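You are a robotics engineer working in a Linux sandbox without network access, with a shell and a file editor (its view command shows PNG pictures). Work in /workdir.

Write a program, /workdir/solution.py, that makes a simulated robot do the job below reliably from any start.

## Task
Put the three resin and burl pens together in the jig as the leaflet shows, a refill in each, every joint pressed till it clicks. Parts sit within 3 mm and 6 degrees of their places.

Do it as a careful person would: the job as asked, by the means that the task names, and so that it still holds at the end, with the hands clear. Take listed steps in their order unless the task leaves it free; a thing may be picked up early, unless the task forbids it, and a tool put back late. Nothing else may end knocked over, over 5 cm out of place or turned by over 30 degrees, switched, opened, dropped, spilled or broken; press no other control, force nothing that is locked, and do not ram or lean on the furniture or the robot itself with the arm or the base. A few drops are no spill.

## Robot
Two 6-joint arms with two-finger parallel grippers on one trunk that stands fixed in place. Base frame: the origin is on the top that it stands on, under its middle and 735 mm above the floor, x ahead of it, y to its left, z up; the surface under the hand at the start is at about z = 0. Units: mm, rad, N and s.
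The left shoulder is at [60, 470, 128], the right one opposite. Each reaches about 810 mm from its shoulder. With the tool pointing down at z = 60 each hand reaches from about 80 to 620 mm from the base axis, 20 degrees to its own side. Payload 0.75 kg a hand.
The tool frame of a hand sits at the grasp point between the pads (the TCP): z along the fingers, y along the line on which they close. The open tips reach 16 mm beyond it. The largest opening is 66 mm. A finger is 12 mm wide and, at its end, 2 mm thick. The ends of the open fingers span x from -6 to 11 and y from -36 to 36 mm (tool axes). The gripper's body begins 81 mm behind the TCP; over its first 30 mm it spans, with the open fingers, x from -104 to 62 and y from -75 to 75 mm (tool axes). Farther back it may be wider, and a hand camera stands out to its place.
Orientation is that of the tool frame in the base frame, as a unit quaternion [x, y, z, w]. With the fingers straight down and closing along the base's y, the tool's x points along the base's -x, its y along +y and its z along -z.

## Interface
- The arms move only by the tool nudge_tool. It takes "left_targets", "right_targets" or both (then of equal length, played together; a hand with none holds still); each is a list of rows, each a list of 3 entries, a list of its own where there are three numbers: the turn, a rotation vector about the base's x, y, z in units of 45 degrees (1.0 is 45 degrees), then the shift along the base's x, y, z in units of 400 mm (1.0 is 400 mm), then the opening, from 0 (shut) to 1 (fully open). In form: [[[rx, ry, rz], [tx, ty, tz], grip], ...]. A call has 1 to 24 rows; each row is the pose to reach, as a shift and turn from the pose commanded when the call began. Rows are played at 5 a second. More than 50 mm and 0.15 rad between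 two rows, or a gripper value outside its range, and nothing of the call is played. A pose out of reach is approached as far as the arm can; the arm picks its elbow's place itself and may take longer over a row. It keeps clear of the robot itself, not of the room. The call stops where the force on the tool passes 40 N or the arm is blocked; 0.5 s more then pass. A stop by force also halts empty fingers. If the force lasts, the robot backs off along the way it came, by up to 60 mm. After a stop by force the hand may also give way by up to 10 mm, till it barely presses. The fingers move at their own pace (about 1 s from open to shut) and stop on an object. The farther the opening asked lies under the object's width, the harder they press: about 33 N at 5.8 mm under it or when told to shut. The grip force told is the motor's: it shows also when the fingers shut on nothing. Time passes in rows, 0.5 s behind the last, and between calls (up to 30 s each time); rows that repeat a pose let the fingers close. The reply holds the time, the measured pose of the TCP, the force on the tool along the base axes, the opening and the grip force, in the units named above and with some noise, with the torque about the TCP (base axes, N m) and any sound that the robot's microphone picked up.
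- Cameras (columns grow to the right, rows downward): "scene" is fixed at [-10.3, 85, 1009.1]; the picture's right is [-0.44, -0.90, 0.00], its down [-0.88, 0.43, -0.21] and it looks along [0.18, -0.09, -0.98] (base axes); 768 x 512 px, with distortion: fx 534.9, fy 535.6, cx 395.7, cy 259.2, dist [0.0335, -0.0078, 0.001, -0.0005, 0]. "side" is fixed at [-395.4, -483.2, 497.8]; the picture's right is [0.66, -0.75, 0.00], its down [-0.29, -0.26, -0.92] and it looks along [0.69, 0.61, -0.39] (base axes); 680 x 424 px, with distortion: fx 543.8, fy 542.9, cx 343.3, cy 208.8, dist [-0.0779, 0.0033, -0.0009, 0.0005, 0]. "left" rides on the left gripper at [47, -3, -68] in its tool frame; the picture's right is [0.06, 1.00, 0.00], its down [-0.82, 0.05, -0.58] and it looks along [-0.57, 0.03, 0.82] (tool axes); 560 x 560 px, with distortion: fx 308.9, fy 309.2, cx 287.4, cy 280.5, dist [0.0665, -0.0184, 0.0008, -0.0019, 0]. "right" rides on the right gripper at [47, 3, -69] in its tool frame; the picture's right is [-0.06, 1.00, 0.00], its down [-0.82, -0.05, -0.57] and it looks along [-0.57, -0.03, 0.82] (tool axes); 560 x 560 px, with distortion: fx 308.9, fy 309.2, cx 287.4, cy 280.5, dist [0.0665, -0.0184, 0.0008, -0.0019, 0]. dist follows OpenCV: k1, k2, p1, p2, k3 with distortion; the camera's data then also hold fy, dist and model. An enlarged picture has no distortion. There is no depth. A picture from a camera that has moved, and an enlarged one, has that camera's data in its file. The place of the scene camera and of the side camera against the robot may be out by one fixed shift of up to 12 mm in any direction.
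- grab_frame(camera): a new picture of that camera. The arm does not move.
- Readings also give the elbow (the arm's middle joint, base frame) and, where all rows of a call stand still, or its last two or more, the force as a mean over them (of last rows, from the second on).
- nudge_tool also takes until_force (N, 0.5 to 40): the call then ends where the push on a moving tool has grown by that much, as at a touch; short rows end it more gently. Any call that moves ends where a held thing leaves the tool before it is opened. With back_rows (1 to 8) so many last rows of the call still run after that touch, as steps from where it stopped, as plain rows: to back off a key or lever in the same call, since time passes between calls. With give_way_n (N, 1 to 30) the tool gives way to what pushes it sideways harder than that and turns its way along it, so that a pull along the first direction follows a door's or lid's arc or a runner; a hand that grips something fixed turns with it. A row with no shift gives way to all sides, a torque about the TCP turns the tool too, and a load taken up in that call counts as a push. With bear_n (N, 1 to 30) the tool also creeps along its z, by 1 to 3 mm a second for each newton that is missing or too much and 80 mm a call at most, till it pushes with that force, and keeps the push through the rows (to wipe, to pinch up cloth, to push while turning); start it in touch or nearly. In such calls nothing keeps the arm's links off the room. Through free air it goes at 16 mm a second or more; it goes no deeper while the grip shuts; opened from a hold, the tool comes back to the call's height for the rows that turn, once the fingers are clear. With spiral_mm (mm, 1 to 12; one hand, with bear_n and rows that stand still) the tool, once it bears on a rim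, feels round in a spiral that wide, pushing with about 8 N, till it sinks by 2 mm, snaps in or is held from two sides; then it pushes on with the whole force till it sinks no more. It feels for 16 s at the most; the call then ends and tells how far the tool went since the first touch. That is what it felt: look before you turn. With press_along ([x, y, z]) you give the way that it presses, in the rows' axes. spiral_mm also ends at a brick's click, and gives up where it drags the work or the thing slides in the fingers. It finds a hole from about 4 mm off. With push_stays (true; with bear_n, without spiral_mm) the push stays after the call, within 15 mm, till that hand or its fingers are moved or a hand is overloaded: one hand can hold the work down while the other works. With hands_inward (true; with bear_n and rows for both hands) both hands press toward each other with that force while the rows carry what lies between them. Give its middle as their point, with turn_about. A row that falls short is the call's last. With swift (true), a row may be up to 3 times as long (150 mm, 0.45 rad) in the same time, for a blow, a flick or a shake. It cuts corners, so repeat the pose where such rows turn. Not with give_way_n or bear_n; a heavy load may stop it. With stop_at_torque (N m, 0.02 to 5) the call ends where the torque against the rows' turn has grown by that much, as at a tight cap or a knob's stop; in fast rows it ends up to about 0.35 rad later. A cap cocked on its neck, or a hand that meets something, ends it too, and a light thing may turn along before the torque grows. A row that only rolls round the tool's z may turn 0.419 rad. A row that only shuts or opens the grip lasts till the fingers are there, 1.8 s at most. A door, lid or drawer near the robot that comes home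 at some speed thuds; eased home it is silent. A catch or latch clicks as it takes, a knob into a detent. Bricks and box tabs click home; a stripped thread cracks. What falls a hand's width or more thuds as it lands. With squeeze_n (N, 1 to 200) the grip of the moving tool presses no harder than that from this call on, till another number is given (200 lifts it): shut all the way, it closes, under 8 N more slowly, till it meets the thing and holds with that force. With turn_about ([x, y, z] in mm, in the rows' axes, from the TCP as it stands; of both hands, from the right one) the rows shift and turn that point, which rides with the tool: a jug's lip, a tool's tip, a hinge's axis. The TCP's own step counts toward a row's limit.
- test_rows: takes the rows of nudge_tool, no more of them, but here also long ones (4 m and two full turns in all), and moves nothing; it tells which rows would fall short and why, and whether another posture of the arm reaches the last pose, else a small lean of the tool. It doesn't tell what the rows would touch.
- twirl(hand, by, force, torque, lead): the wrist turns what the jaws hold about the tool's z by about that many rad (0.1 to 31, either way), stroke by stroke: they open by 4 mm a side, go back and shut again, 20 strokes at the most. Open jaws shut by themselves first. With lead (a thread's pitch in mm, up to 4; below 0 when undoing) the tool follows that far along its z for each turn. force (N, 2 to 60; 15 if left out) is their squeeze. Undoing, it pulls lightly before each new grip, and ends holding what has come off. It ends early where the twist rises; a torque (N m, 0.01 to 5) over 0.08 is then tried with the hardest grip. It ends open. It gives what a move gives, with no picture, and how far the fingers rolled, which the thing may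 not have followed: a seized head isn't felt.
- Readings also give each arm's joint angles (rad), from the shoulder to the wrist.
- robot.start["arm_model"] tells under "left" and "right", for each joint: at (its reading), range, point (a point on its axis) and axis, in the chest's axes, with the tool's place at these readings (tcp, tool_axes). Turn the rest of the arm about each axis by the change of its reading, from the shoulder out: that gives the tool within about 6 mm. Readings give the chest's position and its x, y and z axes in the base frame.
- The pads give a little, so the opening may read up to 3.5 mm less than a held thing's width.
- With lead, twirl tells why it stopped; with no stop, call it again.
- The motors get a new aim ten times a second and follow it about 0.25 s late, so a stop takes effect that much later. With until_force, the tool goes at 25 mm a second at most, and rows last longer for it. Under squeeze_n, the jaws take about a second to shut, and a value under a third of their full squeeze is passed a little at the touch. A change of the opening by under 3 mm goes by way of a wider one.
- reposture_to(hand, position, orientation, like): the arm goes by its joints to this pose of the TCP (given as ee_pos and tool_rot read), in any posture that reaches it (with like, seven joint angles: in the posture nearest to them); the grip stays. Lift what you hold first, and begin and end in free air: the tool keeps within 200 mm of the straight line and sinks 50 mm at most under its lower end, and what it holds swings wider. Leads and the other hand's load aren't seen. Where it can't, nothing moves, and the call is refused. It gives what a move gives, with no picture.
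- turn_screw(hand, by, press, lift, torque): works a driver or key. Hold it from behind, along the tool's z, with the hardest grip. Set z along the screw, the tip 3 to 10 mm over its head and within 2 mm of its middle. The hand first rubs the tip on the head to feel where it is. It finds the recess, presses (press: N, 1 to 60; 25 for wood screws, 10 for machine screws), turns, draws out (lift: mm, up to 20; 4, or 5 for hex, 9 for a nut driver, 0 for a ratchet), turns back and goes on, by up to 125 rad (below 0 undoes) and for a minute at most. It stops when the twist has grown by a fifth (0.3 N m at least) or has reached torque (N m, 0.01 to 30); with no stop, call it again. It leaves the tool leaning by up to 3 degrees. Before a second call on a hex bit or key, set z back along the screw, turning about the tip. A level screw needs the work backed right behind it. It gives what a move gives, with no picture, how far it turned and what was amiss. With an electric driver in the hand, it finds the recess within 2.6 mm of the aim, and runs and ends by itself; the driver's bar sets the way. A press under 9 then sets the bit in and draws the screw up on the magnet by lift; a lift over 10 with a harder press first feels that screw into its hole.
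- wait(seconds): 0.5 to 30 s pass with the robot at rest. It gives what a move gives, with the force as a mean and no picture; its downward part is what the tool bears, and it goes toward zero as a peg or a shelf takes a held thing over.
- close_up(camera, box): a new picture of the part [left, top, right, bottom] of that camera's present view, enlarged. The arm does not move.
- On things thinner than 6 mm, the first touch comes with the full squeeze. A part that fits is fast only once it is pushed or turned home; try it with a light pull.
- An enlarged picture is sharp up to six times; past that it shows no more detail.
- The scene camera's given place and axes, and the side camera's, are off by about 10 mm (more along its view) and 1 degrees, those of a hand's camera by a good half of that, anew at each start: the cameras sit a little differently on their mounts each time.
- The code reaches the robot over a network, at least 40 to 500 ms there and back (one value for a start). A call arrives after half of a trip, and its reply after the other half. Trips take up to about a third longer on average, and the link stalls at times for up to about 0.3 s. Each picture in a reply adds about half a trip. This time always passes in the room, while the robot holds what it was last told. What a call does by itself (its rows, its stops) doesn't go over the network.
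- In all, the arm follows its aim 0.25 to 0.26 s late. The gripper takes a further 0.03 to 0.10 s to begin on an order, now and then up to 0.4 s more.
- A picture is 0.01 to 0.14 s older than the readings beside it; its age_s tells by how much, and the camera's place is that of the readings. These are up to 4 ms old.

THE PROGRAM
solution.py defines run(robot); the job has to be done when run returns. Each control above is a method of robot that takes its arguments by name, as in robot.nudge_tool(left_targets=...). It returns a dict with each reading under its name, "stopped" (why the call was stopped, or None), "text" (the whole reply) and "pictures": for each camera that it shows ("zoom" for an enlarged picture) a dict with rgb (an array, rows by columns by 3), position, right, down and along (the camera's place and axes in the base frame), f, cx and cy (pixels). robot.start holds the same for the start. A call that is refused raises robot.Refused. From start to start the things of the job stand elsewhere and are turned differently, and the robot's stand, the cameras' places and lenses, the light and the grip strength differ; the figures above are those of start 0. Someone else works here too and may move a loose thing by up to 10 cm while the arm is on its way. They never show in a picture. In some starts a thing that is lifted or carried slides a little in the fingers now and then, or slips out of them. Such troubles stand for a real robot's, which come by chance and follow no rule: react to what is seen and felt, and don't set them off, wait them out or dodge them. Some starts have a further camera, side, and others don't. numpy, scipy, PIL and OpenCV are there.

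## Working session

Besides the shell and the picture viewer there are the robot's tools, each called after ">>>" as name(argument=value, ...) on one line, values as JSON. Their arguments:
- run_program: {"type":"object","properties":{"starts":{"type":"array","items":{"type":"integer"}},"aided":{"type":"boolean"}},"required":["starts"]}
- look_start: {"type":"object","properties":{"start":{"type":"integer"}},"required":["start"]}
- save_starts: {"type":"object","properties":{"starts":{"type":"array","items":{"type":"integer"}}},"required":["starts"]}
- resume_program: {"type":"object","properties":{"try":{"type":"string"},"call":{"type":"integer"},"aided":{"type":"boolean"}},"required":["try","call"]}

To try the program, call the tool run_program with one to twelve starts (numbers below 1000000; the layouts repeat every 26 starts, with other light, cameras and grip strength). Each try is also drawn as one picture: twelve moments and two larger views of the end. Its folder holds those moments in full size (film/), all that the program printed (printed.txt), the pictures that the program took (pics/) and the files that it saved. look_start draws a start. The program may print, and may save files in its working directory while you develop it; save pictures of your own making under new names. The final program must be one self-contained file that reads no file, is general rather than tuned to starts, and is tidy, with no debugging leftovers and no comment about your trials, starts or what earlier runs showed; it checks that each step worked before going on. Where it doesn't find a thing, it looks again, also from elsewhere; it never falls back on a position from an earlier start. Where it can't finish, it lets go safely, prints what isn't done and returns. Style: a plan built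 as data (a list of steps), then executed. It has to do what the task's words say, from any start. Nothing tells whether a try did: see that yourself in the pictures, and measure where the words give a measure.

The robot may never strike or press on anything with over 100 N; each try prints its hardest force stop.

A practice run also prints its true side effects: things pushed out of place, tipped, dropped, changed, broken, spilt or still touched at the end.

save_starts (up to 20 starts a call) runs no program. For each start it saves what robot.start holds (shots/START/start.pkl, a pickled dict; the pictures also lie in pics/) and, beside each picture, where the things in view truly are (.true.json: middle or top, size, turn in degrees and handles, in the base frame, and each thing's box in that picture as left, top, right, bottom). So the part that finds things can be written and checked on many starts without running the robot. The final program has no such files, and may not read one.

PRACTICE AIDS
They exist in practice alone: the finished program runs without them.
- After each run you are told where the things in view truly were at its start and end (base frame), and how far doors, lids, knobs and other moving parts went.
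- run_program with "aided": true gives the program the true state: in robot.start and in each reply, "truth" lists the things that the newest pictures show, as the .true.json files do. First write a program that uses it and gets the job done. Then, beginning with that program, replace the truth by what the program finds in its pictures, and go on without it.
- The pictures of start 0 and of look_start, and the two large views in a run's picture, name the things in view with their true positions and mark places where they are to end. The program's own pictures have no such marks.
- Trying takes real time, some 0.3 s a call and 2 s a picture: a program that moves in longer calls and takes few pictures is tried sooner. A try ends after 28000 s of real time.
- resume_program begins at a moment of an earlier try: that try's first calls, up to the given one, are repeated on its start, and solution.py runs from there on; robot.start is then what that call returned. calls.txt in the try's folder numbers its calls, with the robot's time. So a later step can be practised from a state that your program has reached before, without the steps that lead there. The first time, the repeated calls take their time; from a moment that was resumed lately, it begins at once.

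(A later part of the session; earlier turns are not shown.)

View /workdir/view/p0.png

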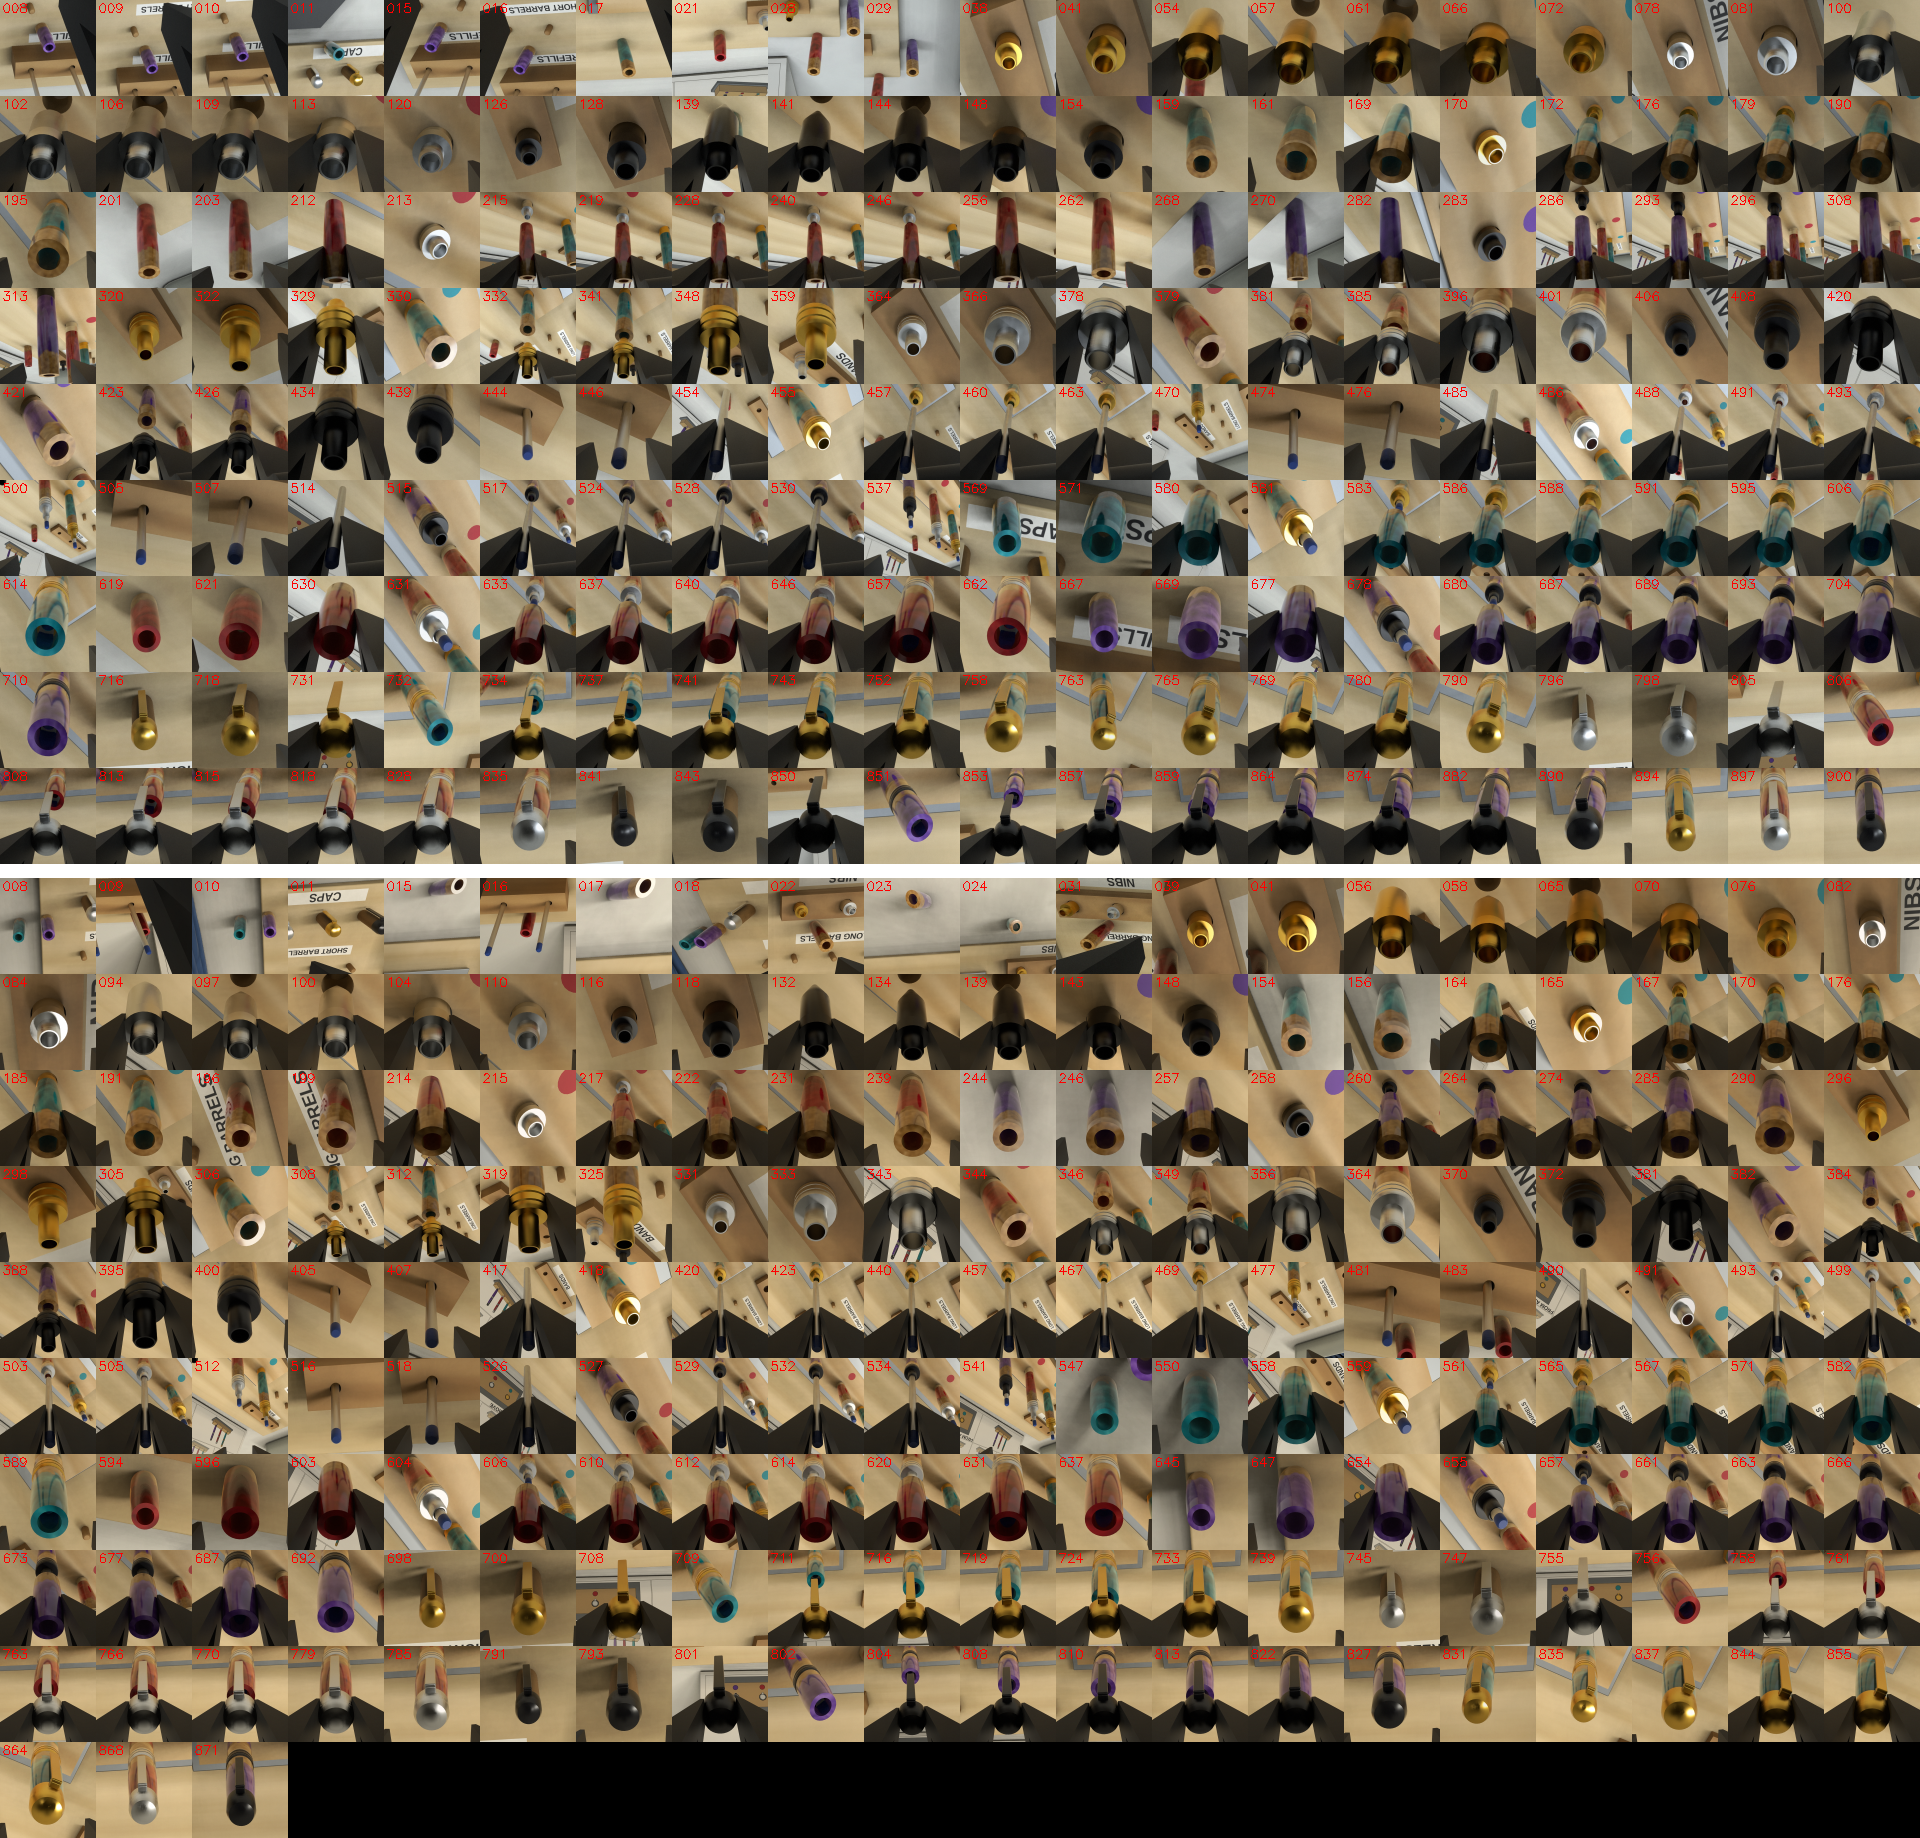

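View /workdir/view/p1.png

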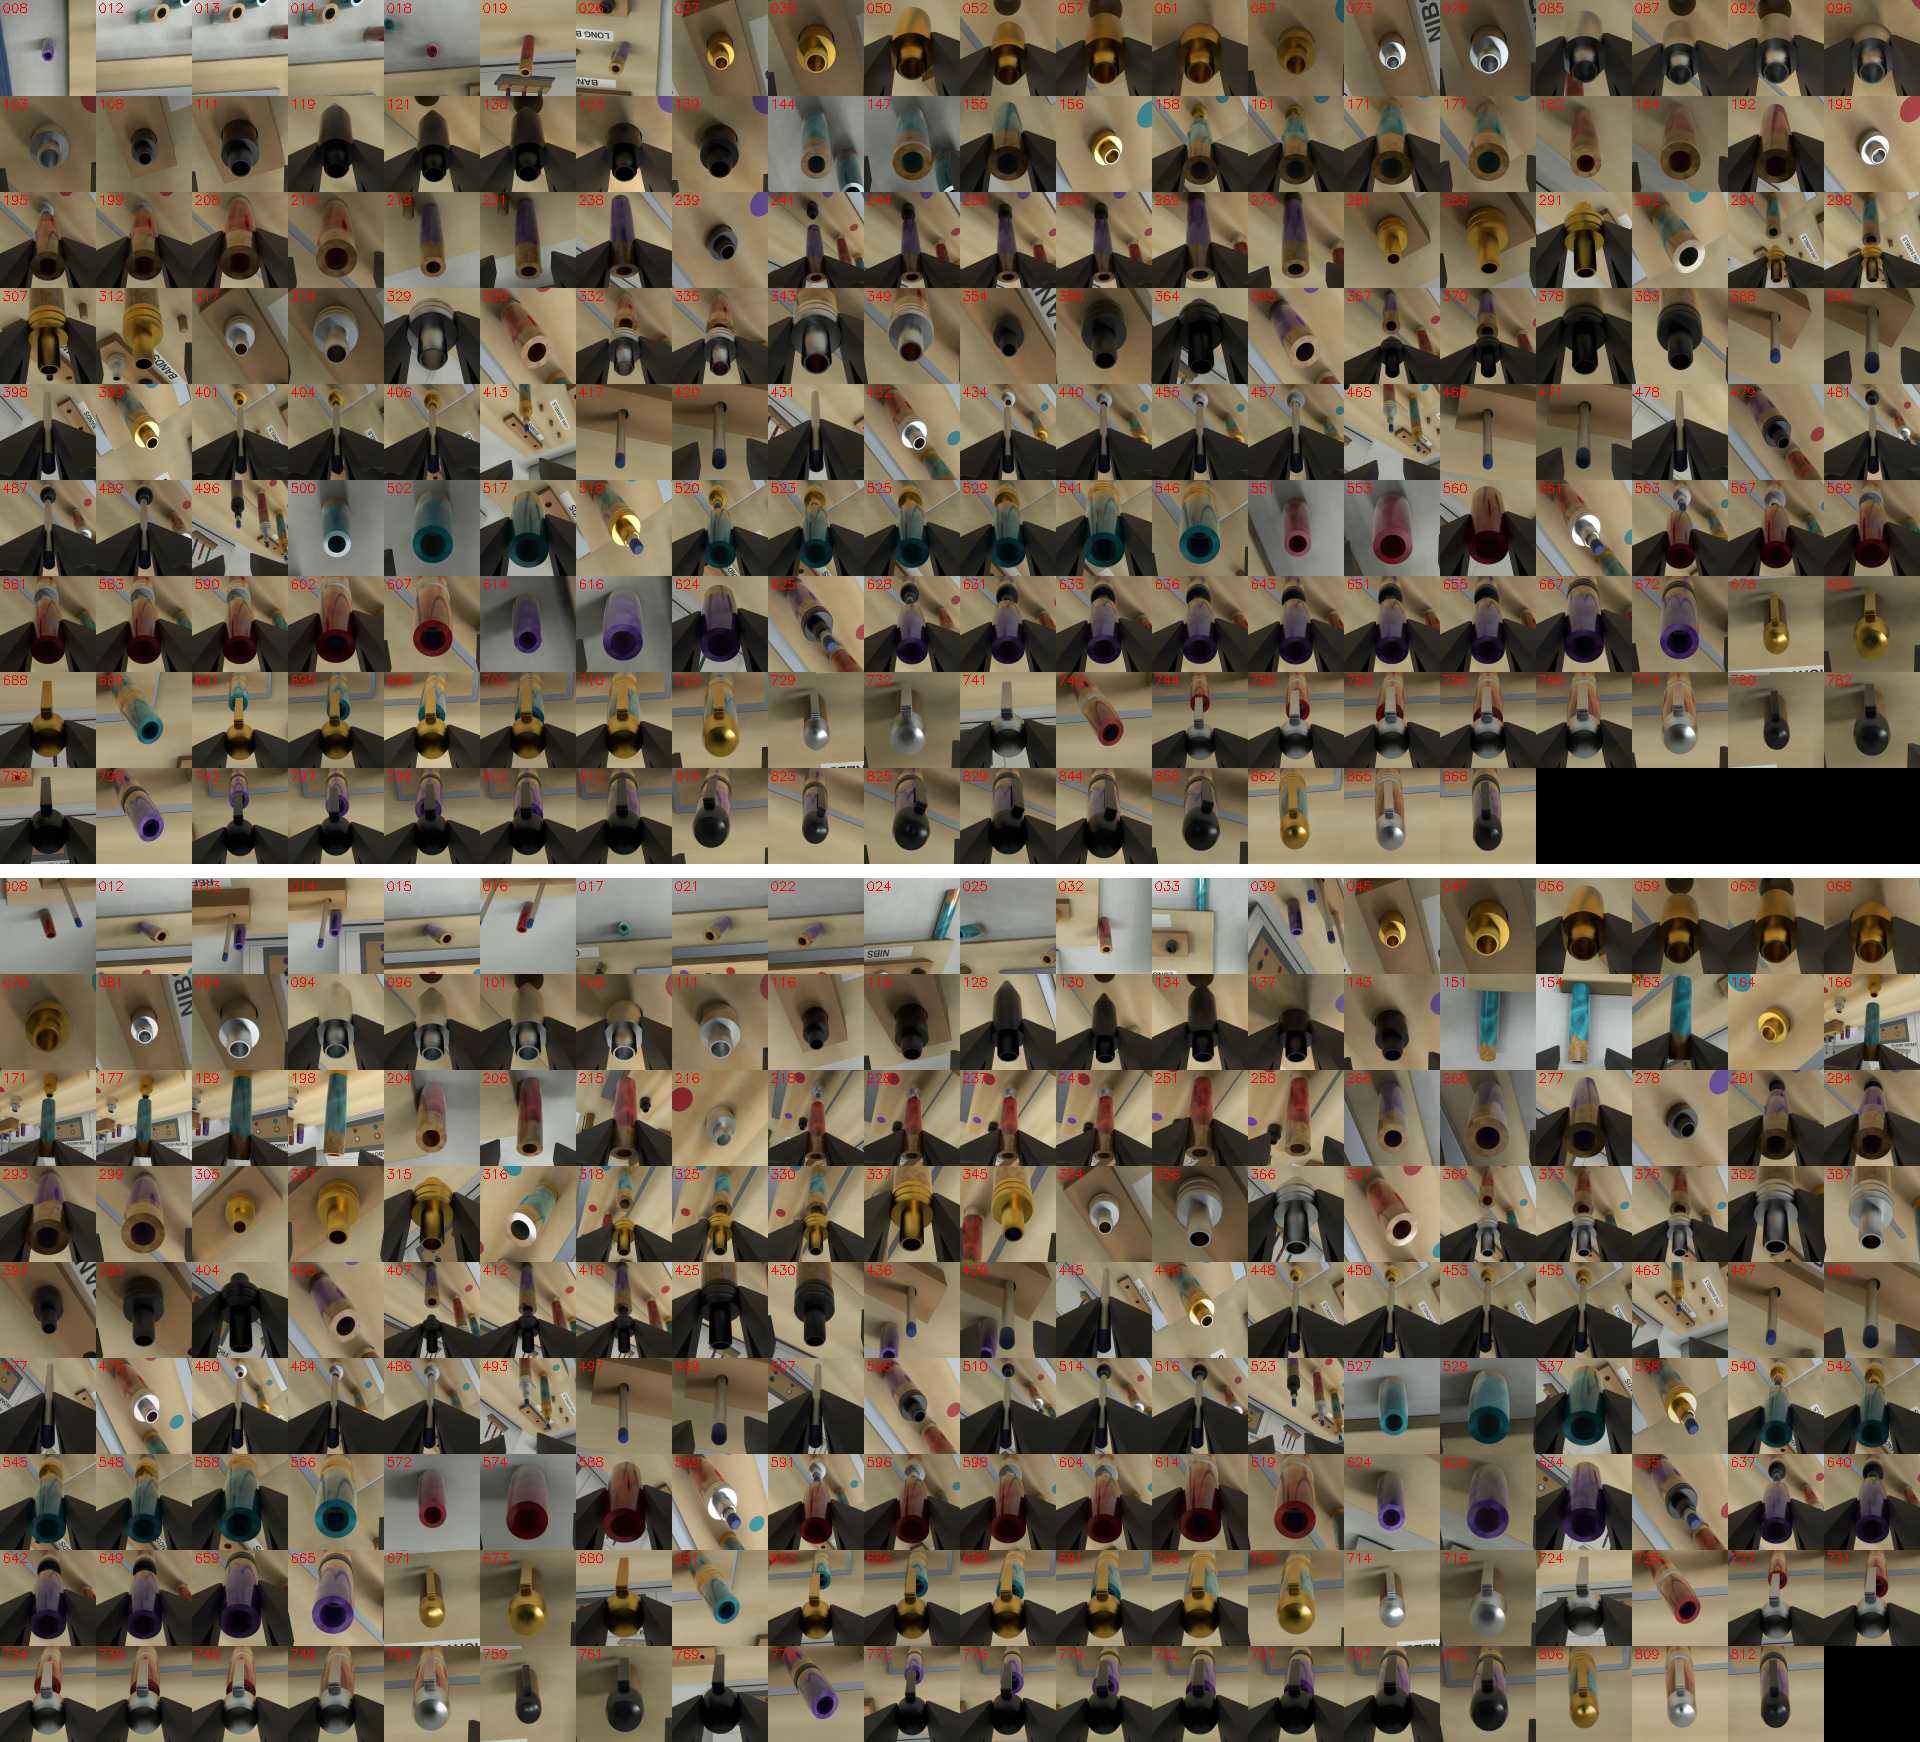

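View /workdir/view/p2.png

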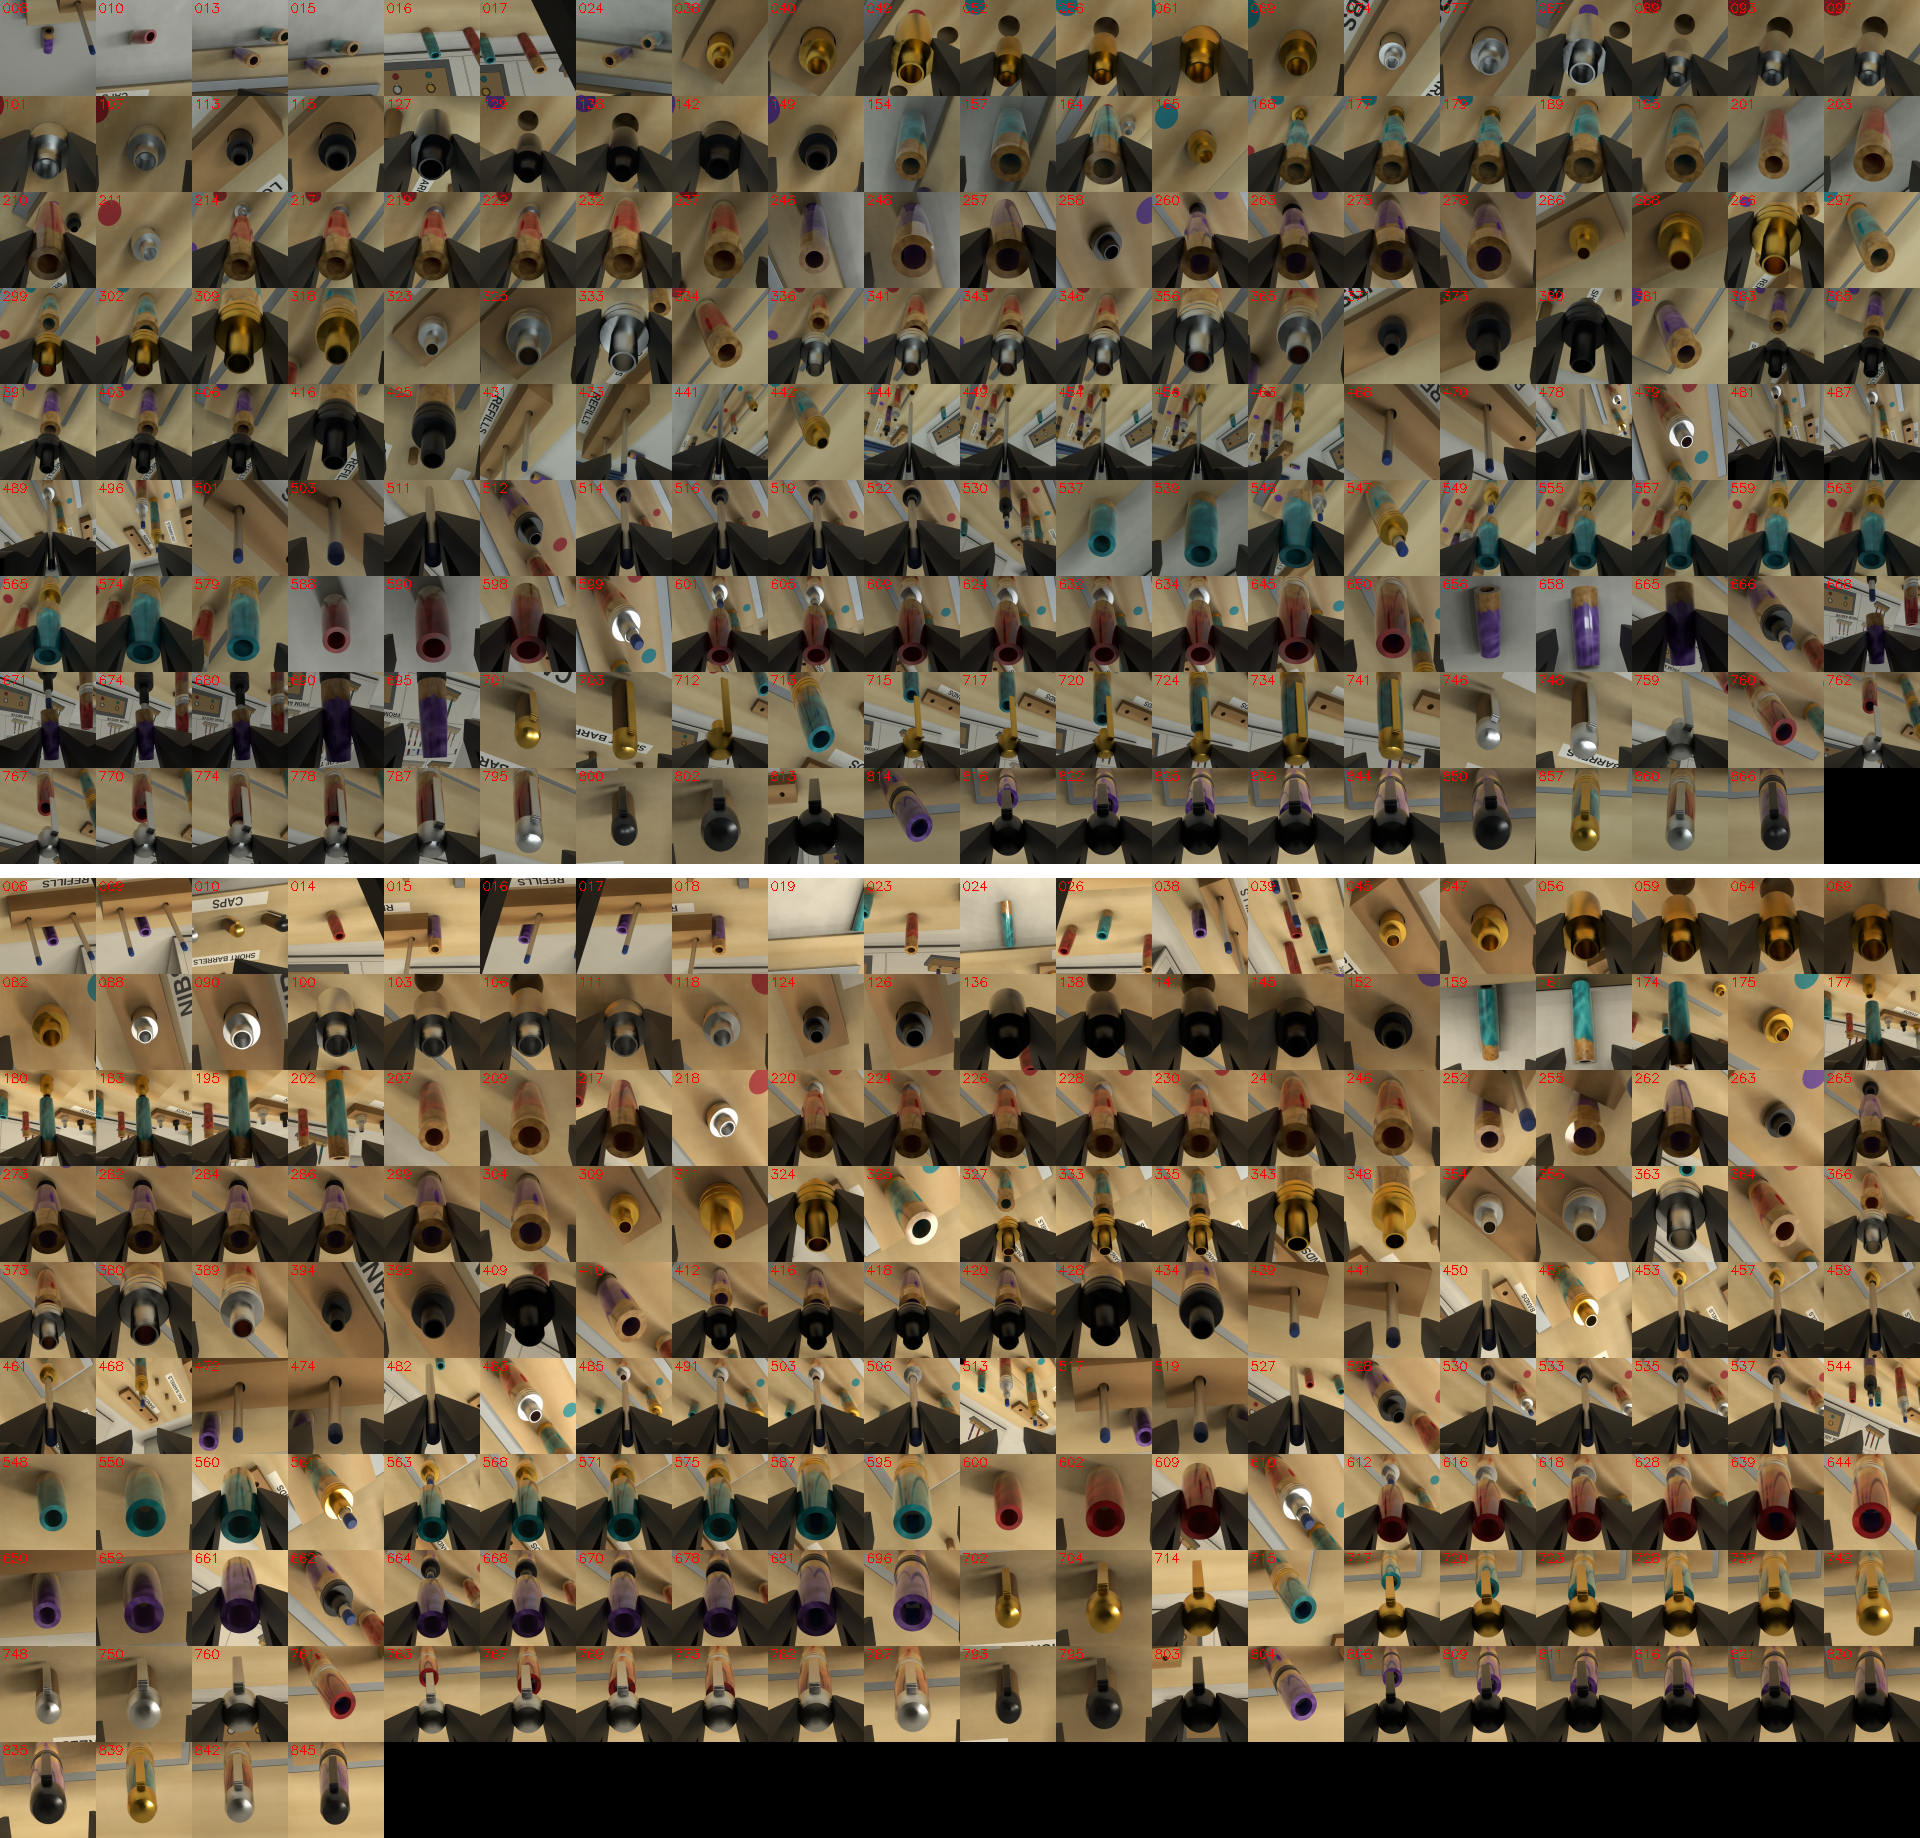

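View /workdir/view/p3.png

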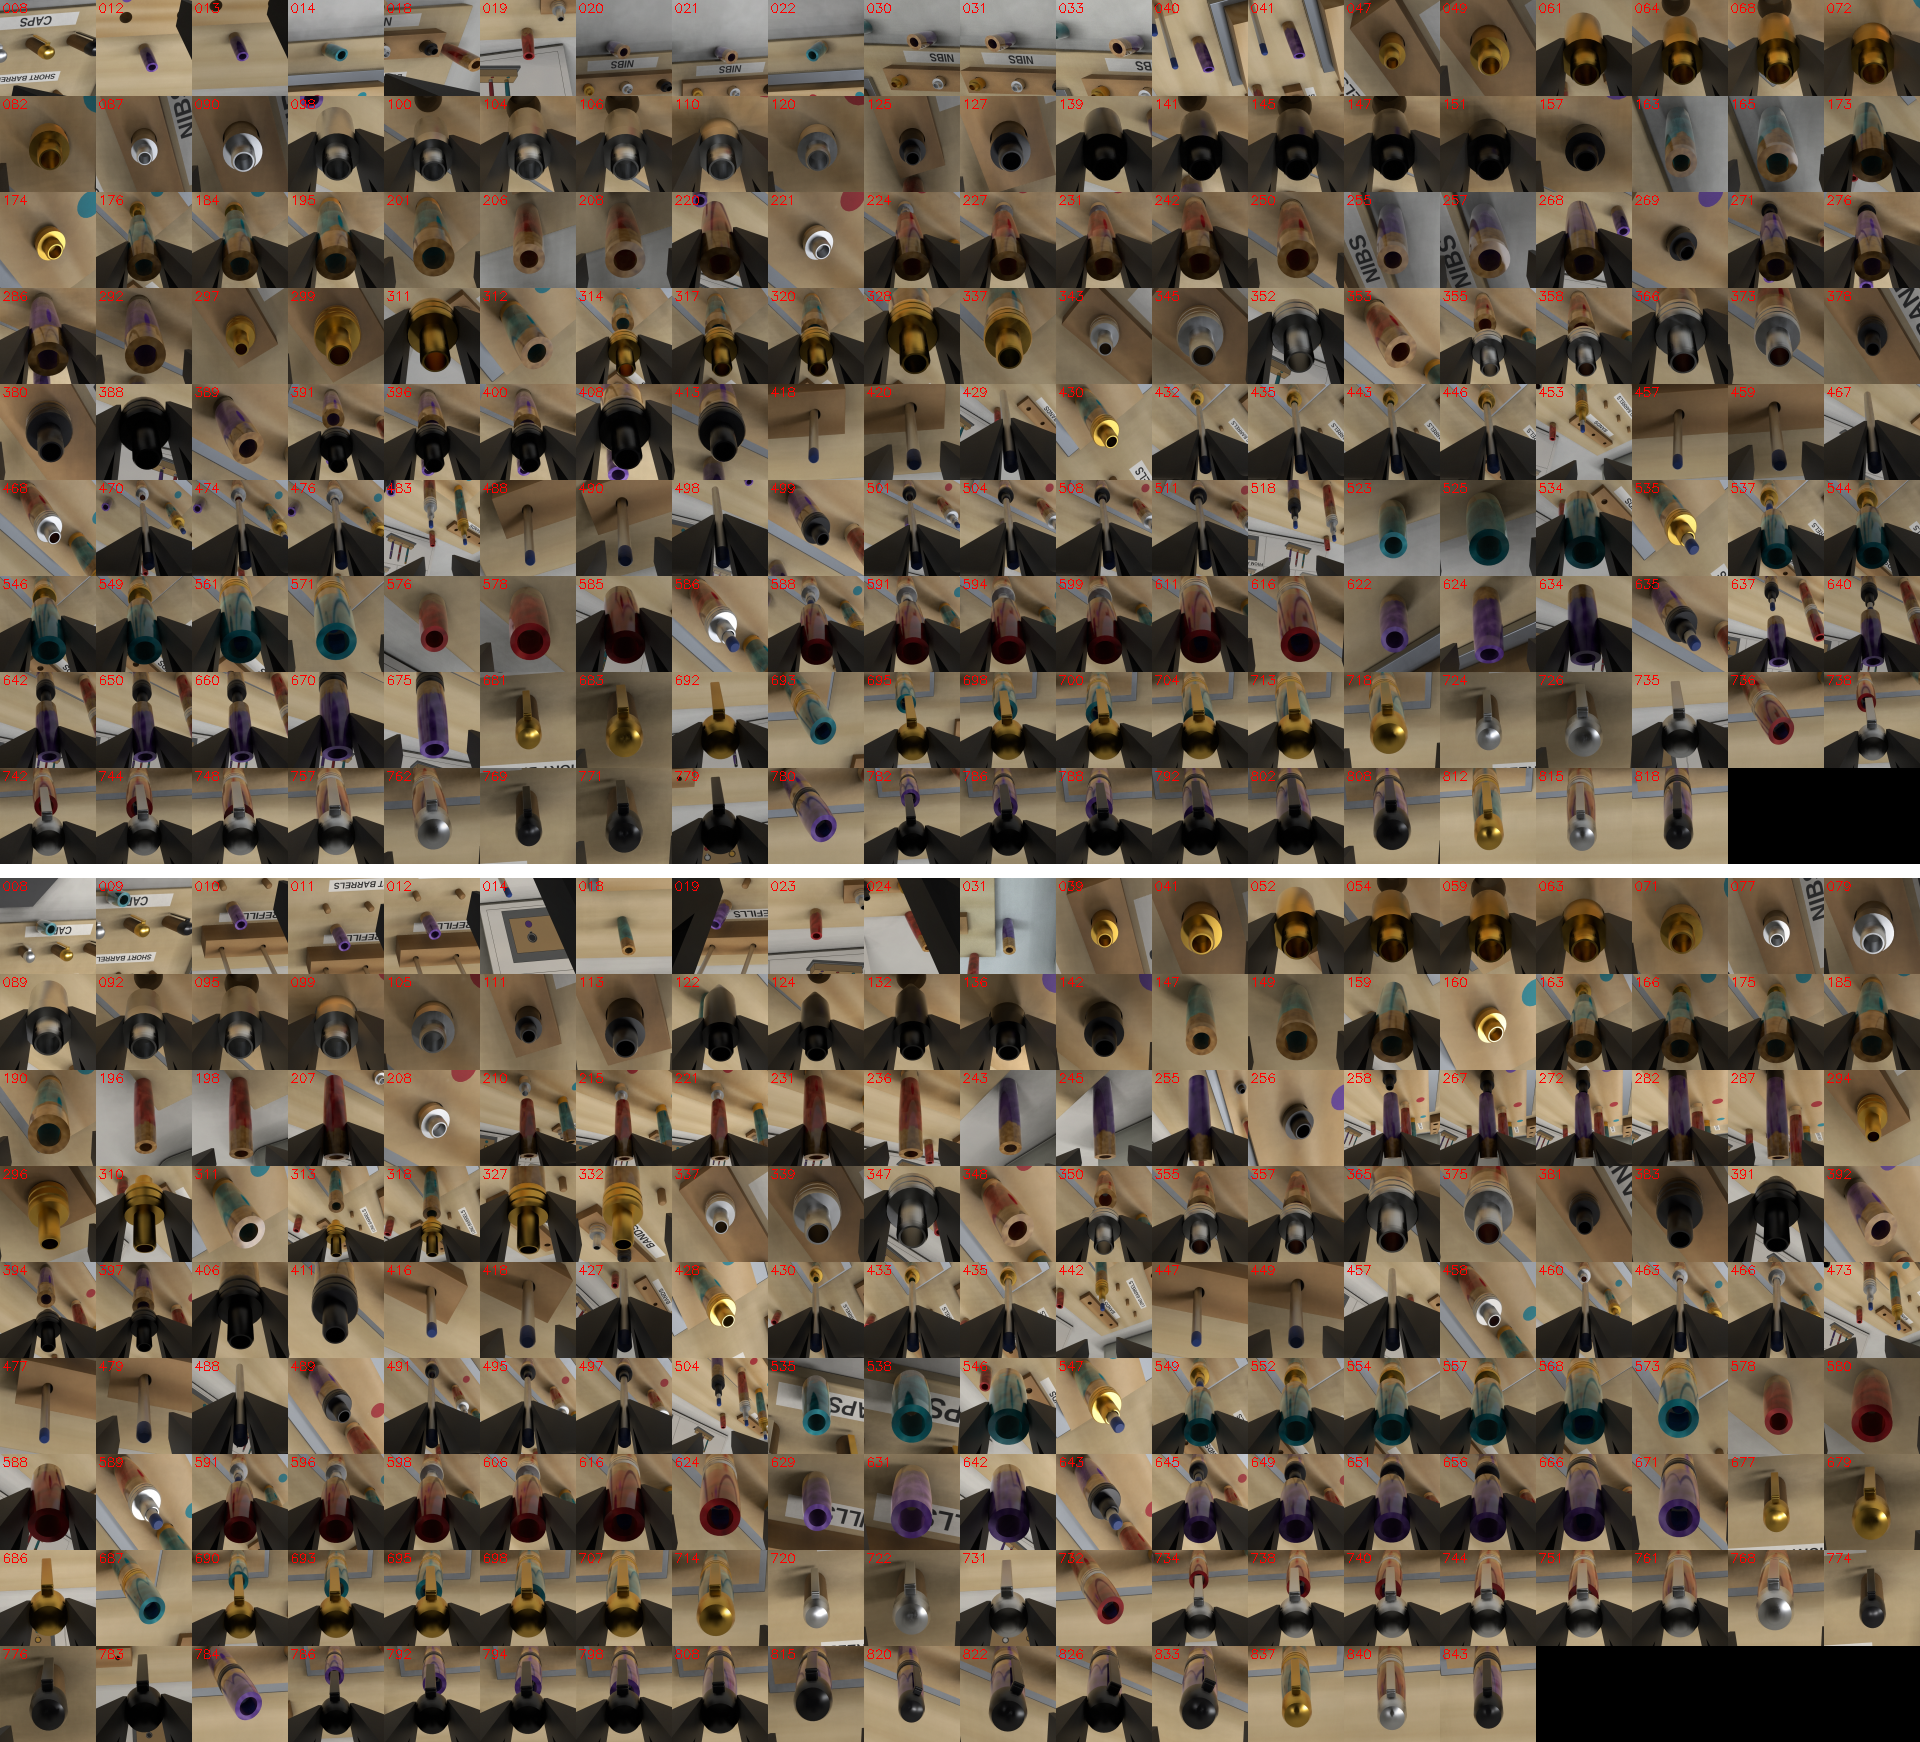

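```bash
cd /workdir && grep -n -iE "^\s*def |^class " solution.py | tail -60; grep -n -iE "clip" solution.py | grep -v "np.clip" | tail -40; tail -120 solution.py
```

```text
1866:    def sweep(self, views, sight, study=lambda picture: True):
1882:    def spot(self, arm, picture):
1900:    def candidates(self, picture, part, known):
1928:    def in_work_area(self, point):
1936:class Survey:
1939:    def __init__(self, bench):
1945:    def run(self):
1955:    def study(self, picture):
1973:    def name_colours(self, colour):
1986:class Finder:
1989:    def __init__(self, bench, part, pen):
1992:    def find(self):
2009:    def where_it_was(self):
2022:    def in_pen(self, heading, arms):
2051:class Handler:
2054:    def __init__(self, bench, kind, pen):
2058:    def arm(self):
2061:    def points(self):
2065:    def fetch(self):
2078:    def take(self, grip):
2080:        def tool():
2105:    def lift(self):
2109:    def let_go(self):
2119:    def recover(self):
2132:    def set_aside(self):
2141:    def put_down(self, rest):
2155:class Fitter(Handler):
2158:    def __init__(self, bench, kind, pen):
2166:    def upright(self):
2170:    def seat(self):
2176:    def end(self):
2180:    def tool(self, seat, height):
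2183:    def offset(self, seat):
2187:    def clicked(self):
2191:    def measure_hold(self, slip):
2195:    def fit(self):
2208:    def insert(self):
2223:    def raise_to(self, height):
2228:    def choose_roll(self):
2234:    def approach(self):
2253:    def look(self, wander):
2265:    def aim(self, mouth, probe):
2267:        def tool(height):
2292:    def sink(self, mouth, depth):
2294:        def deep():
2304:    def enter(self):
2320:    def press(self, least=0):
2328:        def bear(force):
2357:    def retake(self):
2365:    def let_sink(self):
2381:    def gapes(self):
2385:    def stands_well(self):
2392:    def straighten(self):
2394:        def inch_to(height):
2407:    def secure(self):
2426:    def check(self):
2445:def attempted(action):
2454:def perform(bench, action, kind, pen):
2473:def work(bench):
2483:def run(robot):
662:    heights of lines round it, the block of a clip, and the heights between which it mirrors."""
664:    def __init__(self, profile, bores=(0.0, 0.0), lines=(), clip=None, mirrors=(0, 0)):
665:        self.profile, self.bores, self.lines, self.clip = np.array(profile, float), bores, lines, clip
687:        """Points on the whole part, with its clip."""
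688:        return np.vstack([self.surface(), *(product(*zip(*self.clip[:2])) if self.clip else ())])
728:        if self.clip:
729:            clip = Blocks([self.clip], gap=gap)(eye)
730:            pieces.append((clip.points, clip.tangents, 0 * clip.contrast))
732:        shown = (~self.covers(points, eye) & ~behind([self.clip] if self.clip else [], points, eye)
770:CAP = Kind("clip cap", Shape([(0, 3.6), (1.5, 4.2), (8, 4.2), (8.01, 7.2), (16.7, 7.2), (20.1, 6.0), (22, 0.1)],
771:                             clip=((-10.65, -2.2, -23), (-9.5, 2.2, 12.7), PAINTED)),
1157:def clip_twist(picture, frame):
1160:    The clip is a plain strip between two edges, with lines across its top.
1176:    (face, _, foot), (_, half, top), _ = CAP.shape.clip
1208:    twist = clip_twist(picture, match.pose) if kind is CAP else 0
1252:    shape, guesses = Shape(kind.shape.profile, kind.shape.bores, kind.shape.lines, kind.shape.clip), []
1480:            if part.kind.shape.clip:
1481:                blocks.append(block(*part.kind.shape.clip[:2], part.pose))
2277:            aside = aside - 1.5 * rolled(self.seat, self.roll)[:3, 0]   # so that the clip passes the barrel's top
            self.arm.inch(self.arm.lift_step(5))
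        if bench.held:
            self.let_go()
        released = part.pose
        if not Finder(bench, part, self.pen).in_pen(heading_of(self.arm.tool), [self.arm]):
            part.pose = released
            part.lose()
            raise Trouble("it is not in its pen")
        if carry(inverse(self.seat), part.pose[:3, 3])[2] > 3:
            raise Trouble("it has not sunk")

    def gapes(self):
        """Whether the part stands too high.  The cap does so as soon as any joint is open."""
        return carry(inverse(self.upright), self.part.pose[:3, 3])[2] > (0.25 if self.kind is CAP else 3)

    def stands_well(self):
        """Whether the part stands straight enough: a cap for good, another one for the next step."""
        top = UP * self.kind.shape.length
        off = carry(inverse(self.upright), carry(self.part.pose, top)) - top
        twist = math.degrees(step_between(self.upright, self.part.pose)[2]) * (self.kind is CAP)
        return np.linalg.norm(off[:2]) < (2 if self.kind is CAP else 4) and abs(twist) < 4 and not self.gapes()

    def straighten(self):
        """Stand the pen upright.  It is lifted a little for that, as its tip would stick and bend it."""
        def inch_to(height):
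            arm.inch(arm.lift_step(height - self.offset(self.upright)[2]))

        arm = self.arm
        self.measure_hold(1.0)
        resting = -0.3 if self.clicked() else max(-0.3, self.offset(self.upright)[2])
        goal = self.tool(self.upright, resting + 1.8)
        inch_to(resting + 1.8)
        if np.linalg.norm(step_between(arm.tool, goal)[:3]) > math.radians(1.2):
            arm.line(shifted(goal, UP), 1.5, free=False)
        arm.settle(goal, self.end, aside=0.7 if self.kind is CAP else 1.2, upward=1.2)
        inch_to(resting)

    def secure(self):
        """Let go with the joint fast and the pen upright; take hold again as long as either is amiss."""
        bench, part = self.bench, self.part
        for attempt in range(4):
            gaping = not bench.held and self.gapes()
            if not bench.held:
                self.retake()
            for tries in range(3):
                self.straighten()
                if tries == 2 or not self.kind.tight or (self.clicked() and not gaping):
                    break
                gaping = not self.press(least=6)
            self.let_go()
            part.pose = rolled(self.upright, self.roll if self.kind is CAP else 0)
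            bench.confirm(part, self.arm, 1.5)
            if self.clicked() and (self.stands_well() or attempt == 3):
                return
        raise Trouble("it has not clicked")

    def check(self):
        """Look at the finished pen from afar, and set it straight if it leans."""
        bench = self.bench
        _, picture = bench.view(self.part.middle, 170, 0, bench.arms, sight=BEFORE, tilt=12)
        bench.screen(picture, bench.jig[:3, 3])
        bench.find_jig(picture)
        bench.confirm(self.part, self.arm, 1.5)
        if not (self.stands_well() and self.clicked()):
            self.secure()


# ------------------------------------------------------------------------------------ the plan

# The leaflet's steps, each for all three pens, and then a last look at each pen.
PLAN = ([(Fitter.fit, kind, pen) for kind in (NIB, LONG, BAND, REFILL, SHORT, CAP) for pen in PENS]
        + [(Fitter.check, CAP, pen) for pen in PENS])
ATTEMPTS, SEARCHES = 6, 2   # for each step


def attempted(action):
    """Do something; returns the trouble that it ran into, or None.  No error leaves the hands in the work."""
    try:
        action()
    except Exception as trouble:
        return trouble
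    return None


def perform(bench, action, kind, pen):
    """Carry out a step of the plan, with fresh attempts after troubles.  Returns the last trouble."""
    if bench.held not in (None, bench.part(kind, pen)):
        return Trouble("a hand is full")
    searches = 0
    for attempt in range(1, ATTEMPTS + 1):
        fitter = Fitter(bench, kind, pen)
        trouble = attempted(lambda: (action if fitter.part.fitted else Fitter.fit)(fitter))
        if trouble is None:
            break
        attempted(fitter.recover)
        if bench.held and attempt % (ATTEMPTS if kind in (REFILL, CAP) else 3) == 0:   # these are hard to pick up
            attempted(fitter.set_aside)
        searches += isinstance(trouble, Missing)
        if searches == SEARCHES:
            break
    return trouble


def work(bench):
    """Go through the plan; a pen whose step fails is left as it is.  Returns what is not done."""
    undone = {}
    for action, kind, pen in PLAN:
        trouble = None if pen in undone else perform(bench, action, kind, pen)
        if trouble:
            undone[pen] = f"the {pen} pen, from its {kind.name} on ({trouble})"
    return list(undone.values())


def run(robot):
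    bench = Bench(robot)
    trouble = attempted(Survey(bench).run)
    undone = [f"all three pens ({trouble})"] if trouble else work(bench)
    for arm in bench.arms:
        attempted(lambda: bench.park(arm))
    print("Not done: " + "; ".join(undone) + "." if undone else "All three pens are done.")
```

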